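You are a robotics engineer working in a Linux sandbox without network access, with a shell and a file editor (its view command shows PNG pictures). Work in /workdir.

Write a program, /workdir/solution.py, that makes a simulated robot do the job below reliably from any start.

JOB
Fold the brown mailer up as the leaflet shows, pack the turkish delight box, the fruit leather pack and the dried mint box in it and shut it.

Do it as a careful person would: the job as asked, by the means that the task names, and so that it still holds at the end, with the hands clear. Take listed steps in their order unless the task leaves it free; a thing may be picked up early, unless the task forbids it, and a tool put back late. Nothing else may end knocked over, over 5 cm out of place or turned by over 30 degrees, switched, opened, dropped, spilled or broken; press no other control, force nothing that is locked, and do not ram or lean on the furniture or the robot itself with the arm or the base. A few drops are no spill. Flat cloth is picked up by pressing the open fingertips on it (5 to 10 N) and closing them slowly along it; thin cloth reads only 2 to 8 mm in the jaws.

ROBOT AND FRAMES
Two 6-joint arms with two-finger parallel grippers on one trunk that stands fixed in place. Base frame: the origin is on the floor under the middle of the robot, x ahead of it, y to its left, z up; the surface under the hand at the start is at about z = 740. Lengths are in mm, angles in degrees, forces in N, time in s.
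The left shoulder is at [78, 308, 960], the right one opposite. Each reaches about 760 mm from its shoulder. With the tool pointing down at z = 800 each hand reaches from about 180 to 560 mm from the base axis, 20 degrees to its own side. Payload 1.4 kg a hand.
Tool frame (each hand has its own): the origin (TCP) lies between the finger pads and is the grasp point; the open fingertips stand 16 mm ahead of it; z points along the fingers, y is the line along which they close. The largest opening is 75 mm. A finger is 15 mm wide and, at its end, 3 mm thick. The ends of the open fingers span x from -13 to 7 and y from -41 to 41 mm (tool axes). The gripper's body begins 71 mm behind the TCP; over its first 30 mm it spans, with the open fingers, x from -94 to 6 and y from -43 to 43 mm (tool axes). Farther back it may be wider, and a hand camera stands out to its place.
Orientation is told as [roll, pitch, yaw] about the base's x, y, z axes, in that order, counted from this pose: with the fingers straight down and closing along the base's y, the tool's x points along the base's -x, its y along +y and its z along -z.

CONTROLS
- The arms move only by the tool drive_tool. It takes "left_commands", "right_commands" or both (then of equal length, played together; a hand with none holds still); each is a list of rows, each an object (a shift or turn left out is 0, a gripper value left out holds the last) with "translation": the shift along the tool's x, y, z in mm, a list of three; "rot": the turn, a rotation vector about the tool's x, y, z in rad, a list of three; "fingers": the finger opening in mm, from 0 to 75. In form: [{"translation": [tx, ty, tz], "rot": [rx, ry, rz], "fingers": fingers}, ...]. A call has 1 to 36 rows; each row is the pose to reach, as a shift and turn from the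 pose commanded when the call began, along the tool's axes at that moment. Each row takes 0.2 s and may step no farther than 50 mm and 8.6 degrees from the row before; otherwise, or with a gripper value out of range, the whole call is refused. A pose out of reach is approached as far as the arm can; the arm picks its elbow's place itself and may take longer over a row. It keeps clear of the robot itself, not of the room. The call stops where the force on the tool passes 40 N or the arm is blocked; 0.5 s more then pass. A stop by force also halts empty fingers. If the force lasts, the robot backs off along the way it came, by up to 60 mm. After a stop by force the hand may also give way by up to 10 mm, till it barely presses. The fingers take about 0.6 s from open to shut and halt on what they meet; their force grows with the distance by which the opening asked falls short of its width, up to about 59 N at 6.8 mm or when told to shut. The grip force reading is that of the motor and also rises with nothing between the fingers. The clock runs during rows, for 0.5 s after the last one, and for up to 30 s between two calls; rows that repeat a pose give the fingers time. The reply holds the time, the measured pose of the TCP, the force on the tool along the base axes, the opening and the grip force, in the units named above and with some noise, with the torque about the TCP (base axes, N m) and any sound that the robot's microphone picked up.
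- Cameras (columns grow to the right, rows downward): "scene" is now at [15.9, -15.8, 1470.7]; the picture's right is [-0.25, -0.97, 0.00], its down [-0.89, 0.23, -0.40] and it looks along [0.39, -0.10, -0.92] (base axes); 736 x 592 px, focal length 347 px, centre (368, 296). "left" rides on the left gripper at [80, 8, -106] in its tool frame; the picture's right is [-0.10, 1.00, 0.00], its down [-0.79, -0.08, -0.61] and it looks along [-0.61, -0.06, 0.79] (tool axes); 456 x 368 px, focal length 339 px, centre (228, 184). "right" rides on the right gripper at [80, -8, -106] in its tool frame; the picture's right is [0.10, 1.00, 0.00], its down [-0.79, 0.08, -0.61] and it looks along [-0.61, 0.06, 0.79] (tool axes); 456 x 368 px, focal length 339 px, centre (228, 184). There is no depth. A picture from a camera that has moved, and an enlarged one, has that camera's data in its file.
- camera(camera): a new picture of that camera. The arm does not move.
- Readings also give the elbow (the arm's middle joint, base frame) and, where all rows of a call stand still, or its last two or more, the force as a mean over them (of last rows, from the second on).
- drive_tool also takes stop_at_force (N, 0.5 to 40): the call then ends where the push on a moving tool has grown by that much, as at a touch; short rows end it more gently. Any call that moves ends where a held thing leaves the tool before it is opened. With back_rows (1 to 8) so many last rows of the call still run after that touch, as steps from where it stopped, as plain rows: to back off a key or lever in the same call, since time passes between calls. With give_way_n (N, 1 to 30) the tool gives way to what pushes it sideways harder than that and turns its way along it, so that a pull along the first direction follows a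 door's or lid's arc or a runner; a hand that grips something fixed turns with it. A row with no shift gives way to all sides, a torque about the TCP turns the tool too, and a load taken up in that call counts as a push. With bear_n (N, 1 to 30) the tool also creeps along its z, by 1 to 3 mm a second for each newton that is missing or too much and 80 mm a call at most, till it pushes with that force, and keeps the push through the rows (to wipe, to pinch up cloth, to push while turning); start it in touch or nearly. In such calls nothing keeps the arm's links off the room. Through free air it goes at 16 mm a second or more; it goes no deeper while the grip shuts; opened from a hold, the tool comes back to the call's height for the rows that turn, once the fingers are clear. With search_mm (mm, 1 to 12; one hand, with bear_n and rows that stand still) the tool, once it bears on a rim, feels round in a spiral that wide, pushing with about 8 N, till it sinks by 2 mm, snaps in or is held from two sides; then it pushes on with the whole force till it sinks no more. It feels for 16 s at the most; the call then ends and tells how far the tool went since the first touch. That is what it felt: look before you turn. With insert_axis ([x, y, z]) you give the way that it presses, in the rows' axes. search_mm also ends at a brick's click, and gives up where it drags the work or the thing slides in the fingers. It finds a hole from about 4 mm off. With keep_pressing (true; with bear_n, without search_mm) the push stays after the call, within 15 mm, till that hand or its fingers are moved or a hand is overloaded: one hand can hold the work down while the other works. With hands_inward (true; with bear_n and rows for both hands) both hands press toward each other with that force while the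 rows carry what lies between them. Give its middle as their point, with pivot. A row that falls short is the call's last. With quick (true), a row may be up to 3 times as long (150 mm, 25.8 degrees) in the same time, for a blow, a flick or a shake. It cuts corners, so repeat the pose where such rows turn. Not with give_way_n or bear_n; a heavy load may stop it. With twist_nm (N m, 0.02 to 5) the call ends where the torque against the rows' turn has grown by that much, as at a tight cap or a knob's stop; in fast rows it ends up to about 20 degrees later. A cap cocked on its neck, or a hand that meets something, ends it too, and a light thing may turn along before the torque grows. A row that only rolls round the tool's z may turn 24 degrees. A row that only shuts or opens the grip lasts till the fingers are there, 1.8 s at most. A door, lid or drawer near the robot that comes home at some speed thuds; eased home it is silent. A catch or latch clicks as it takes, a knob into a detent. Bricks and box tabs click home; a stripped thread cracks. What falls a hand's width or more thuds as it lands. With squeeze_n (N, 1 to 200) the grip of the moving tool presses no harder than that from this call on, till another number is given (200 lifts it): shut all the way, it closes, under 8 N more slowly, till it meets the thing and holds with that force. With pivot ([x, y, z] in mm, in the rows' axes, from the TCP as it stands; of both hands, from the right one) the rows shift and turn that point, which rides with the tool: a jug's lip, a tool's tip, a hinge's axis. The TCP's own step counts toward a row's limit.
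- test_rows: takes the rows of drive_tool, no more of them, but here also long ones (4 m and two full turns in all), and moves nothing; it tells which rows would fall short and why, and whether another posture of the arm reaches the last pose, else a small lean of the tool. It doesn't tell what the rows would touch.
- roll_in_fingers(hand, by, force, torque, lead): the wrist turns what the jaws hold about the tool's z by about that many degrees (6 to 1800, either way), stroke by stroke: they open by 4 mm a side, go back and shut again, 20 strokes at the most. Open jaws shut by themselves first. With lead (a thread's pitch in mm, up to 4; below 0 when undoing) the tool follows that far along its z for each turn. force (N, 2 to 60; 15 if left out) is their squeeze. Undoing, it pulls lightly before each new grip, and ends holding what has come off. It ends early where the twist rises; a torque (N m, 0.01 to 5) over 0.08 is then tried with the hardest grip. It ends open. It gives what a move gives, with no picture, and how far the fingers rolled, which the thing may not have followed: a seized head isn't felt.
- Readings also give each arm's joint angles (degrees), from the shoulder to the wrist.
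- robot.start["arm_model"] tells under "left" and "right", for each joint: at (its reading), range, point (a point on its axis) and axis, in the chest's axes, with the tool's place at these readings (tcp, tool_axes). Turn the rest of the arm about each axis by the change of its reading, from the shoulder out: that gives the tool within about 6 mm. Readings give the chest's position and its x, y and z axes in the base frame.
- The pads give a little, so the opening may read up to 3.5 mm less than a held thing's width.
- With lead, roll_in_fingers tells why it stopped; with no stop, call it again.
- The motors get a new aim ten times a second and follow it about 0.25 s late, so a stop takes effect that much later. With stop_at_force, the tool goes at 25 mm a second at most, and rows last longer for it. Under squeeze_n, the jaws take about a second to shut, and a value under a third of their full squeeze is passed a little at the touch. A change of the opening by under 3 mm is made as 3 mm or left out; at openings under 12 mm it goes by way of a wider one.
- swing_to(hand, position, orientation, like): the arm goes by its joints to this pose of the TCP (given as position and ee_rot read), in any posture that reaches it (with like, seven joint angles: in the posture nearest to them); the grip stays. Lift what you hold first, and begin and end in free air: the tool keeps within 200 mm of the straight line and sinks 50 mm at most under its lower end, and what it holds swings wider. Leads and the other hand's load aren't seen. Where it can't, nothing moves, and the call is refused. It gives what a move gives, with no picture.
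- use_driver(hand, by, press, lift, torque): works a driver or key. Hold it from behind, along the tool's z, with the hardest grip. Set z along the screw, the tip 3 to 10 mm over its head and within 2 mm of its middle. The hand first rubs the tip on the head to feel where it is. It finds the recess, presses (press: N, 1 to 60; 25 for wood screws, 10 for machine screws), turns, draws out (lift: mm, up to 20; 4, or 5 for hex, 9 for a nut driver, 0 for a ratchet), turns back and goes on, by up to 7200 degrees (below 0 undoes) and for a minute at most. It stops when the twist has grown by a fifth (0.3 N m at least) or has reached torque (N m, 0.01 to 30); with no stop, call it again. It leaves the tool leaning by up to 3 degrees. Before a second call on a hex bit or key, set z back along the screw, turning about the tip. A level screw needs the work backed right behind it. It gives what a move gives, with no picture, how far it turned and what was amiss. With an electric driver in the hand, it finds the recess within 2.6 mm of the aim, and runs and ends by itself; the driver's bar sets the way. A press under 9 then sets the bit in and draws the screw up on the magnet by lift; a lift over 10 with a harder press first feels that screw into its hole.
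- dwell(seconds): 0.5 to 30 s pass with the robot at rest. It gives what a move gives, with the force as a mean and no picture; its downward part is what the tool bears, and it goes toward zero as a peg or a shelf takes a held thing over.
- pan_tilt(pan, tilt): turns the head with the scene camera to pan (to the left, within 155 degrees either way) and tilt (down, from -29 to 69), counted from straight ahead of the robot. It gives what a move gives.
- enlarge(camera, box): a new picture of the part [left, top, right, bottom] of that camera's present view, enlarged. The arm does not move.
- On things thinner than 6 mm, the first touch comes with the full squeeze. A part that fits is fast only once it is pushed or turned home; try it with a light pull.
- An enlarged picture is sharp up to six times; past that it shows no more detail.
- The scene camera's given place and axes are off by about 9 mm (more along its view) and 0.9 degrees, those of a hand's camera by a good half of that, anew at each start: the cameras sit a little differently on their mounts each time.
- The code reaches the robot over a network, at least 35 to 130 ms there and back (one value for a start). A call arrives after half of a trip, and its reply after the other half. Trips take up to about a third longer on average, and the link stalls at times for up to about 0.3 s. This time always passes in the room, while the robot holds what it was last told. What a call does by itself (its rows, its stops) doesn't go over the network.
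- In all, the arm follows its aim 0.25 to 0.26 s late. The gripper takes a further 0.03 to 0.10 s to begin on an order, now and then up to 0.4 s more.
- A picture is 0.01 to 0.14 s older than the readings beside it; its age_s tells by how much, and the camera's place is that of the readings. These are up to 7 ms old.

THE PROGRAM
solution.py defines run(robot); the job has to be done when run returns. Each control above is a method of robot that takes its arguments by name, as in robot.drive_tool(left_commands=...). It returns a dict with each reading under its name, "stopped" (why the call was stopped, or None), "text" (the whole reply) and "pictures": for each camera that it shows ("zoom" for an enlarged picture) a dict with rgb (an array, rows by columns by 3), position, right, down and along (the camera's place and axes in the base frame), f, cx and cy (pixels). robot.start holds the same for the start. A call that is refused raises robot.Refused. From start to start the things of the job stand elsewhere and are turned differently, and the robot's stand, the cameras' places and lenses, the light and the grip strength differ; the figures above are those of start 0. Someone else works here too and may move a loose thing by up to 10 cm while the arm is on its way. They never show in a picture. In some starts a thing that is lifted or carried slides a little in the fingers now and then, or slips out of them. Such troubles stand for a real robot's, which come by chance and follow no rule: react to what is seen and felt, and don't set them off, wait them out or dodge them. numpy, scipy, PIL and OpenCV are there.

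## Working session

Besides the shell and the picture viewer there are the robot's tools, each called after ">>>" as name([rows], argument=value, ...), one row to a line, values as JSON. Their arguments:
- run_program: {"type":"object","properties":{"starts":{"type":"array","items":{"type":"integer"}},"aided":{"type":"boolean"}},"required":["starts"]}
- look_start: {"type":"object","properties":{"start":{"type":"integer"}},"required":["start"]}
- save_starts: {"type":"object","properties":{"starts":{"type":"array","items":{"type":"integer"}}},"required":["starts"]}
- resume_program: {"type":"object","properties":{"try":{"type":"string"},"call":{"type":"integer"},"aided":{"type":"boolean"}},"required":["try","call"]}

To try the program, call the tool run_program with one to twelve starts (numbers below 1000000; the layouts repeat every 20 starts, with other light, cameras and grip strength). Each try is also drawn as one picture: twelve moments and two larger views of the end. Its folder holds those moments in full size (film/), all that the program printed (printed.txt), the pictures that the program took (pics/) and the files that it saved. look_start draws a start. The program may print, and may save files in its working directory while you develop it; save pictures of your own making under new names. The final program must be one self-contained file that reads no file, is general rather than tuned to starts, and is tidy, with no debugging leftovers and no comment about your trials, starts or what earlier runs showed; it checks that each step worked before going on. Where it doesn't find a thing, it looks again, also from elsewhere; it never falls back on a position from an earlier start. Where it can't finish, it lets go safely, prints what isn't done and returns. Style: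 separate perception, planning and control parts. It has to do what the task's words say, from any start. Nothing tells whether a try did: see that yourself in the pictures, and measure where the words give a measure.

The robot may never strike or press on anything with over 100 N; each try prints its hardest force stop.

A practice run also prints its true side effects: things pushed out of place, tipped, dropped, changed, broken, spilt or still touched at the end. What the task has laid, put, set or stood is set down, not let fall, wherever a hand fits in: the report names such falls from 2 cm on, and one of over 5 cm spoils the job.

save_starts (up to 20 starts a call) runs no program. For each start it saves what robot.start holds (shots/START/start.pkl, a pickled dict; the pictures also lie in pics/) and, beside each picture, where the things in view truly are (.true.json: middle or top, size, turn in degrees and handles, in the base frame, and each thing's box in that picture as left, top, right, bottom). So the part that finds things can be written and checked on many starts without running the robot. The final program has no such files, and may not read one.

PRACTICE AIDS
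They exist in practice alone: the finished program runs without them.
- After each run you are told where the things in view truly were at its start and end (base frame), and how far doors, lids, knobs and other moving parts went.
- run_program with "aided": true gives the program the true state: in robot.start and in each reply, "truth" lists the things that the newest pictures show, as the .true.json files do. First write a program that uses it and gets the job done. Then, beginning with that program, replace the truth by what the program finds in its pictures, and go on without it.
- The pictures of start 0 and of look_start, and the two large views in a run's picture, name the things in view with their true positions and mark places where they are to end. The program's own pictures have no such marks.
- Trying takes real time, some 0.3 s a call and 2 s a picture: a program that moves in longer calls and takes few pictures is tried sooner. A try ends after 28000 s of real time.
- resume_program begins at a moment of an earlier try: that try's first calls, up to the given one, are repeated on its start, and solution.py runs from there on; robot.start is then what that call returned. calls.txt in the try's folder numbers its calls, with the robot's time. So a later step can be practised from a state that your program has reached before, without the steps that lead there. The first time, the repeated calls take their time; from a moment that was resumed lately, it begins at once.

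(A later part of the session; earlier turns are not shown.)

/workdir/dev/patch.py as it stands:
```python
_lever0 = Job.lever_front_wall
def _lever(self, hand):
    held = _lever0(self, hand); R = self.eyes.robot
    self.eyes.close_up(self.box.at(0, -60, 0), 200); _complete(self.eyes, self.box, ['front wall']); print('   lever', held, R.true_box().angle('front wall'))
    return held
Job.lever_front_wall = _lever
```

>>> resume_program(try="133_start154", call=171, aided=true)

```text
start 154: the program ran to its end; ended at 519 s after 67 calls; force stops 0; side effects: none; picture: runs/139_start154/film.png
truly, at the start (base frame, mm): brown mailer middle [281.0, -52.0, 741.0], turned -116.0 degrees; turkish delight box middle [480.0, 289.0, 751.0], turned 172.0 degrees; brown mailer inside top [284.0, -54.0, 743.0], turned -116.0 degrees; fruit leather pack middle [480.0, 106.0, 749.0], turned -180.0 degrees; dried mint box middle [213.0, 181.0, 749.0], turned -116.0 degrees; brown mailer front wall middle [201.0, -13.0, 741.0], turned to 0.0 degrees (shut 90.0, open 0.0); brown mailer back wall middle [361.0, -91.0, 741.0], turned to -0.0 degrees (shut 90.0, open 0.0); brown mailer right outer wall middle [225.0, -165.0, 741.0], turned to -0.0 degrees (shut 90.0, open 0.0); brown mailer left outer wall middle [336.0, 61.0, 741.0], turned to -0.0 degrees (shut 90.0, open 0.0); brown mailer right back ear middle [309.0, -194.0, 741.0], turned to 0.0 degrees (shut 90.0, open 0.0); brown mailer left front ear middle [253.0, 90.0, 741.0], turned to -0.0 degrees (shut 90.0, open 0.0); brown mailer right wall top middle [210.0, -197.0, 741.0], turned to 0.0 degrees (shut 90.0, open 0.0); brown mailer left back ear middle [410.0, 13.0, 741.0], turned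 to 0.0 degrees (shut 90.0, open 0.0); brown mailer left wall top middle [352.0, 93.0, 741.0], turned to 0.0 degrees (shut 90.0, open 0.0); brown mailer lid middle [439.0, -130.0, 741.0], turned to -0.0 degrees (shut 90.0, open 0.0); brown mailer right inner wall middle [194.0, -229.0, 741.0], turned to 0.0 degrees (shut 90.0, open 0.0)
truly, at the end (base frame, mm): brown mailer middle [309.0, -35.0, 742.0], turned -92.0 degrees; turkish delight box middle [404.0, 490.0, 751.0], turned 119.0 degrees; brown mailer inside top [313.0, -35.0, 743.0], turned -92.0 degrees; fruit leather pack middle [309.0, 483.0, 749.0], turned 119.0 degrees; dried mint box middle [494.0, 409.0, 749.0], turned 90.0 degrees; brown mailer left inner wall middle [316.0, 162.0, 742.0], turned to 0.0 degrees (shut 90.0, open 0.0); brown mailer right front ear middle [242.0, -147.0, 772.0], turned to -10.8 degrees (shut 90.0, open 0.0); brown mailer front wall middle [251.0, -33.0, 774.0], turned to 87.5 degrees (shut 90.0, open 0.0); brown mailer right back ear middle [392.0, -154.0, 742.0], turned to 0.3 degrees (shut 90.0, open 0.0); brown mailer right outer wall middle [304.0, -161.0, 742.0], turned to 0.0 degrees (shut 90.0, open 0.0); brown mailer back wall middle [398.0, -39.0, 742.0], turned to -0.0 degrees (shut 90.0, open 0.0); brown mailer left wall top middle [315.0, 126.0, 742.0], turned to -0.0 degrees (shut 90.0, open 0.0); brown mailer left front ear middle [251.0, 82.0, 772.0], turned to -10.8 degrees (shut 90.0, open 0.0); brown mailer right wall top middle [302.0, -197.0, 742.0], turned to -0.0 degrees (shut 90.0, open 0.0); brown mailer left outer wall middle [314.0, 91.0, 742.0], turned to 0.0 degrees (shut 90.0, open 0.0); brown mailer right lid wing middle [481.0, -148.0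, 742.0], turned to 0.1 degrees (shut 90.0, open 0.0)
truly, parts that move: brown mailer front wall turns from 90 (shut) to 0 (open) degrees: 0 at the start, 0 to 147.3 on the way, 87.5 at the end; brown mailer back wall turns from 90 (shut) to 0 (open) degrees: -0 at the start, -0 to -0 on the way, -0 at the end; brown mailer right outer wall turns from 90 (shut) to 0 (open) degrees: -0 at the start, -0 to 0.1 on the way, 0 at the end; brown mailer left outer wall turns from 90 (shut) to 0 (open) degrees: -0 at the start, -0 to 0.3 on the way, 0 at the end; brown mailer right back ear turns from 90 (shut) to 0 (open) degrees: 0 at the start, 0 to 0.3 on the way, 0.3 at the end; brown mailer left front ear turns from 90 (shut) to 0 (open) degrees: -0 at the start, -25.4 to -0 on the way, -10.8 at the end; brown mailer right wall top turns from 90 (shut) to 0 (open) degrees: 0 at the start, 0 to 0 on the way, -0 at the end; brown mailer left back ear turns from 90 (shut) to 0 (open) degrees: 0 at the start, 0 to 0.5 on the way, 0.5 at the end
4 fold the front wall t=349
  [176] lever_front_wall:1798<_lever:2264 [369.6 137.6 -91.6] t0 err [-0.2  0.6  0.6] 
   lever True 11.5
  [190] lever_front_wall:1798<_lever:2264 [378.6 137.7 -91.6] t0 err [-0.6  0.2  0.5] 
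  [193] lever_front_wall:1798<_lever:2264 [378.6 137.7 -91.6] t0 err [-0.6  0.1  0.5] 
   lever True 18.5
  [208] pin:1558<lift_front_wall:1827 [381.6 137.7 -91.6] t0 err [-0.1  0.1  0.5] 
  [210] lift_front_wall:1828<fold_front_wall:1869 [381.6 137.7 -91.6] t0 err [-0.1  0.1  0.5] 
  [236] fold_front_wall:1878 [314.8 -38.7 -91.6] t0 F=88 lfe=-11 rfe=-11 err [-0.4  0.9 -0.1] F-0 lfe+0 rfe-0
REACHED 4 t=519
```

```bash
cd /workdir && for d in runs/133_*; do sed -n '/^5 fold/,$p' $d/log.txt | grep -E "STOP|SHORT|BAD|Could|UNSEEN" | grep -v "press_home\|slipped\|held thing" | sed "s/^ */${d: -3} /; s/(the readings.*//; s/ [lr][wib][twe]=\(7[89]\|8[0-9]\|9[0-9]\|10[01]\)\b//g" | cut -c1-175; done; for d in runs/133_*; do echo -n "${d: -3}: "; grep -c "roll_side\|lock_side:" $d/log.txt | tr '\n' ' '; grep -E "^(10|11|12|13) " $d/log.txt | sed 's/.*t=//' | tr '\n' ' '; echo; done
```

```text
144 SHORT 249 pinch:1490<hold:1514 right  row 9 (row 9: the arm would meet the robot's body; short by 5.0 mm and 1.0 degrees)
144 STOP 266 scoop_in_air:1573<fold_back_ear:1873 stopped in row 8 (right hand): the force on the tool passed its limit at 40 N 
144 Could not fold the left back ear: stopped in row 8 (right hand): the force on the tool passed its limit at 40 N 
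144 SHORT 332 scoop_in_air:1573<crease_side:1888 right  row 7 (row 7: the arm would meet the robot's body; short by 6.0 mm and 0.0 degrees)
144 [394] lock_side:1997 [369.8   0.9 -85.4] t0 lid=-2? tuck=3? row=90 BAD [-0.5  1.9 -0.4] lid+0 tuck+0 row+9
145 Could not fold the left back ear: the left hand has missed the card.
149 [361] crease_side:1904 [353.4  -5.2 -87.2] t0 lid=-2 tuck=4? low=40? liw=34 BAD [0.5 0.6 0.1] lid-0 tuck+0 low+0 liw+13
152 [626] fold_wing:2017 [375.6  -8.2 -91.3] t0 lid=1 tuck=1 rlw=69 BAD [ 0.6  2.  -0. ] lid+1 tuck+0 rlw+13
155 STOP 486 grip:1614<take:1606 stopped in row 8 (left hand): the force on the tool passed its limit at 40 N 
155 Could not pack the turkish delight box: stopped in row 8 (left hand): the force on the tool passed its limit at 40 N 
155 [659] fold_wing:2017 [376.4  -3.  -90.8] t0 lid=3? tuck=-0 rlw=68 BAD [1.1 1.  0.1] lid-0 tuck-0 rlw+10
141: 7 734 886 947 1001 
144: 8 929 1086 1155 1208 
145: 7 1029 1229 1300 1347 
146: 11 872 1091 1153 1293 
148: 7 819 986 1045 1108 
149: 10 685 839 899 962 
152: 12 852 1133 1202 1277 
153: 6 771 919 980 1026 
154: 0 
155: 8 946 1124 1188 1250 
158: 6 742 887 946 991 
163: 0 
```

```bash
cd /workdir && sed -n '/^5 fold/,/^7 fold/p' runs/133_start144/log.txt | cut -c1-160; sed -n '/^5 fold/,/^7 fold/p' runs/133_start145/log.txt | cut -c1-160; sed -n '/^10 /,/^11 /p' runs/133_start152/log.txt | sed 's/; the commanded.*//; s/err \[.*//' | cut -c1-150;  sed -n '/^13 /,/SLIP/p' runs/133_start155/log.txt | cut -c1-150; sed -n 1,12p runs/133_start155/log.txt | cut -c1-200; grep -n "def work_places" -A32 src/e_planning.py
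```

```text
5 fold the left front ear t=622
  [248] pinch:1488<hold:1514 [309.  -40.9 -92.4] t0 err [-1.5  1.6 -0.4] 
   SHORT 249 pinch:1490<hold:1514 right  row 9 (row 9: the arm would meet the robot's body; short by 5.0 mm and 1.0 degrees)
  [252] hold:1516<fold_front_ear:1860 [310.9 -39.8 -92.4] t0 err [-0.7  0.8 -0. ] 
  [260] fold_front_ear:1867 [311.8 -35.8 -90.4] t0 lfe=82 err [-1.3  1.4 -0.3] lfe+2
6 fold the left back ear t=671
   STOP 266 scoop_in_air:1573<fold_back_ear:1873 stopped in row 8 (right hand): the force on the tool passed its limit at 40 N (the readings are from after the
Could not fold the left back ear: stopped in row 8 (right hand): the force on the tool passed its limit at 40 N (the readings are from after the stop); the comm
  [279]  [321.1 -45.5 -92.4] t2 F=84? lbe=26? err [-0.9  1.6 -0.6] F+0 lbe+0
  [281] pinch:1488<hold:1514 [321.1 -45.5 -92.4] t2 err [-0.9  1.6 -0.7] 
  [283] hold:1516<fold_back_ear:1872 [320.2 -48.5 -92.4] t0 err [-0.6  1.2 -0.8] 
  [296] fold_back_ear:1879 [318.1 -46.6 -92.4] t0 lbe=71? err [-0.4  0.8  0. ] lbe+0
7 fold the right front ear t=781
5 fold the left front ear t=719
  [285] pinch:1488<hold:1514 [346.7   1.3 -90.2] t0 err [-0.7 -0.7  0.7] 
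  [287] hold:1516<fold_front_ear:1860 [348.7   1.2 -90.2] t0 err [-0.4 -0.7  0.6] 
  [295] fold_front_ear:1867 [349.6   0.2 -91.2] t0 lfe=80 err [-0.7 -0.   0.9] lfe+2
6 fold the left back ear t=770
   STOP 297 scoop_in_air:1566<fold_back_ear:1873 stopped in row 3 (right hand): the held thing left the tool; the commanded pose is now the measured one
Could not fold the left back ear: the left hand has missed the card.
  [314]  [355.6  -5.8 -88.2] t0 F=87? lbe=-1? err [-0.2  0.1  0.4] F+0 lbe+0
  [316] pinch:1488<hold:1514 [355.6  -5.8 -88.2] t0 err [-0.3  0.3  0.4] 
  [318] hold:1516<fold_back_ear:1872 [357.6  -5.8 -88.2] t0 err [-0.7 -0.1  0.5] 
  [331] fold_back_ear:1879 [350.6  -6.8 -88.2] t0 lbe=72? err [ 0.1 -0.1  0.7] lbe+0
7 fold the right front ear t=887
10 raise the back wall and lock the right side t=852
  [332] unhold:1535<raise_back_wall:1911 [335.1  88.  -89.3] t0 F=86 
  [334] pin:1542<raise_back_wall:1912 [335.1  88.  -89.3] t0 
  [347] tow:1560<raise_back_wall:1921 [343.9  48.  -97.3] t0 lbe=103 
  [349] tow:1560<raise_back_wall:1921 [358.7   6.9 -93.3] t0 lbe=105 
  [351] tow:1560<raise_back_wall:1921 [363.6  -2.1 -90.3] t0 lbe=104 
  [365] lock_side:1983 [367.6  -4.1 -89.3] t0 B=78 lid=-2 tuck=-4? row=40? 
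   STOP 370 press_home:1939<roll_side:1959 stopped in row 5 (right hand): the held thing left the tool
   STOP 375 press_home:1939<roll_side:1959 stopped in row 2 (right hand): the held thing left the tool
  [388] lock_side:1983 [370.6  -3.2 -89.3] t0 lid=-2 tuck=8? row=51? 
  [397] lock_side:1983 [380.7   0.8 -85.3] t0 lid=-1 tuck=9? row=47? rwt=4 
   STOP 399 roll_side:1954<lock_side:1985 stopped in row 14 (right hand): the held thing left the tool
   STOP 409 press_home:1944<roll_side:1959 stopped in row 6 (right hand): the held thing left the tool
    419 heard: click, click
  [429] lock_side:1997 [399.6 -13.3 -75.3] t0 lid=-3? tuck=1 row=90 rwt=80 riw=99 
11 crease the left side t=1133
13 pack the turkish delight box t=1250
  [479] unhold:1535<pack:1684 [366.3  -6.9 -91.8] t0 F=89? lid=-1? tuck=2? rwt=79 riw=100 err [1.9 1.2 0.2] lid+0 tuck+0 F+0
  [482] pack:1686 [366.3  -6.9 -91.8] t0 lid=-1? tuck=2? rwt=79 riw=100 err [1.8 1.2 0.1] lid+0 tuck+0
   STOP 486 grip:1614<take:1606 stopped in row 8 (left hand): the force on the tool passed its limit at 40 N (the readings are from after the 
Could not pack the turkish delight box: stopped in row 8 (left hand): the force on the tool passed its limit at 40 N (the readings are from after the 
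  [497] pack:1686 [366.3  -6.9 -91.8] t0 lid=-1? tuck=1 rwt=79 riw=100 err [1.9 1.2 0.2] lid+0 tuck+1
  [505] lay_in:1714<pack:1694 [366.3  -6.9 -91.8] t0 lid=-1 tuck=1 rwt=79 err [1.9 1.2 0.2] lid+1 tuck+1
   SLIP made at -62
slips planned {np.str_('d'): -101, np.str_('t'): -62}
0 find the things t=0
  head [ 1.2 -0.2  0. ] [ 0.   0.  -8.1] frame [-5.4 -4.8 -0.7] [ 330.6 -297.8  -75.7]
  places [362.  80. -90.] [335.   0. -90.] [364.   0. -90.] [385.   0. -90.] [535.3  48.8  -5. ] [448.5 -63.3  88. ] [331.   80.9  -3. ]
1 put the things aside t=12
2 slide the blank within reach t=160
  [101] slide_blank:1748 [ 330.6 -297.8  -75.7] t0 err [ 0.  -0.1 -0.1] 
  [113] slide_blank:1748 [375.9 -14.4 -93.7] t0 err [-0.4 -1.4  0.4] 
  [124] slide_blank:1748 [377.8  61.6 -95.7] t0 err [-0.4 -1.2  0.2] 
3 match the hands to the camera t=268
  head [ 1.  -0.4  0. ] [  0.    0.  -10.2] frame [-0.6 -9.1 -0.8] [377.4  75.9 -92.8]
  [181] calibrate:1769 [377.4  75.9 -92.8] t0 err [ 0.  -0.1 -0. ] 
194:def work_places(table):
195-    """Where the mailer is to lie while its front wall, its ears, its sides and its lid are folded.
196-
197-    It is flat for the first two, and has to leave room for the items beside it."""
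198-    def best(poses, front, flat):
199-        def merit(box):
200-            support = table.inside([box.at(u, front, 0) for u in (-70, 70)])
201-            beside = table.inside(box.at(-300, 160, 0))
202-            return min(0, support - 15) + flat * (min(0, room_for(table, box) - 12) + min(0, beside - 40) / 2)
203-        return max((Mailer(*pose) for pose in poses), key=merit)
204-    return Places(best(FRONT_POSES, -130, True), best(EAR_POSES, -57, True), best(SIDE_POSES, -57, False), Mailer(*LID_POSE))
205-
206-
207-def busy_area(table, blank, places):
208-    """For each cell of the table, how far it lies from where the blank and the hands that fold it will be."""
209-    swept = drag_route(table, blank, places.front) + drag_route(table, places.front, places.ears)
210-    beside = [[box.at(u, v, 0) for u in (-side, side) for v in (-150, far)]
211-              for box, side, far in ((places.ears, 270, 120), (places.sides, 270, 85), (places.lid, 215, 110))]
212-    return distance_to(covered([outline for box in swept for outline in footprint(box)] + beside))
213-
214-
215-def reachable(linkage, table, way, margin=6):
216-    points = hull(way)
217-    return linkage.margin(way.tip, way.rot) > margin and points[:, 0].min() > TRUNK + 36 and table.free(points) > 5
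218-
219-
220-def without(poses, item):
221-    return {name: pose for name, pose in poses.items() if name != item.name}
222-
223-
224-def hand_for(pose):
225-    return 'left' if pose[1] > -100 else 'right'
226-
```

```bash
cd /workdir && cat mk.sh && wc -l src/* && ls runs | tail -5
```

```text
#!/bin/bash
# mk.sh                                   : the final program
# mk.sh first last trust retry [try[:first[:last]] ...] : with the development overlay; resumes from those tries' states
cd /workdir; cat src/*.py > solution.py
if [ -n "$1" ]; then
 cat dev/overlay.py >> solution.py; echo "FIRST, LAST, TRUST, RETRY, AWAY = $1, $2, '$3', $4, ${AWAY:-0}" >> solution.py
 echo "STATES = {}" >> solution.py
 for a in "${@:5}"; do IFS=: read t f l <<< "$a"; f=${f:-$1}; l=${l:-$2}
  s=$(ls runs/$t/state${f}_*.txt | head -1); n=${s##*_}; n=${n%.txt}
  tm=$(python3 -c "
import re,sys
for x in open('runs/$t/calls.txt'):
    m=re.findall(r'[\d.]+',x)
    if m and m[0]=='$n': print([y for y in m[1:] if '.' in y][0].rstrip('.')); break")
  echo "STATES[$tm] = $f, $l, b'$(cat $s)'" >> solution.py; echo "resume runs/$t call $n (t=$tm)"; done
 [ -f dev/patch.py ] && cat dev/patch.py >> solution.py
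fi
python3 -m py_compile solution.py
    91 src/a_geometry.py
   106 src/b_mailer.py
   244 src/c_control.py
   554 src/d_perception.py
   379 src/e_planning.py
   748 src/f_job.py
  2122 total
135_start145
136_start154
137_start154
138_start145
139_start154
```

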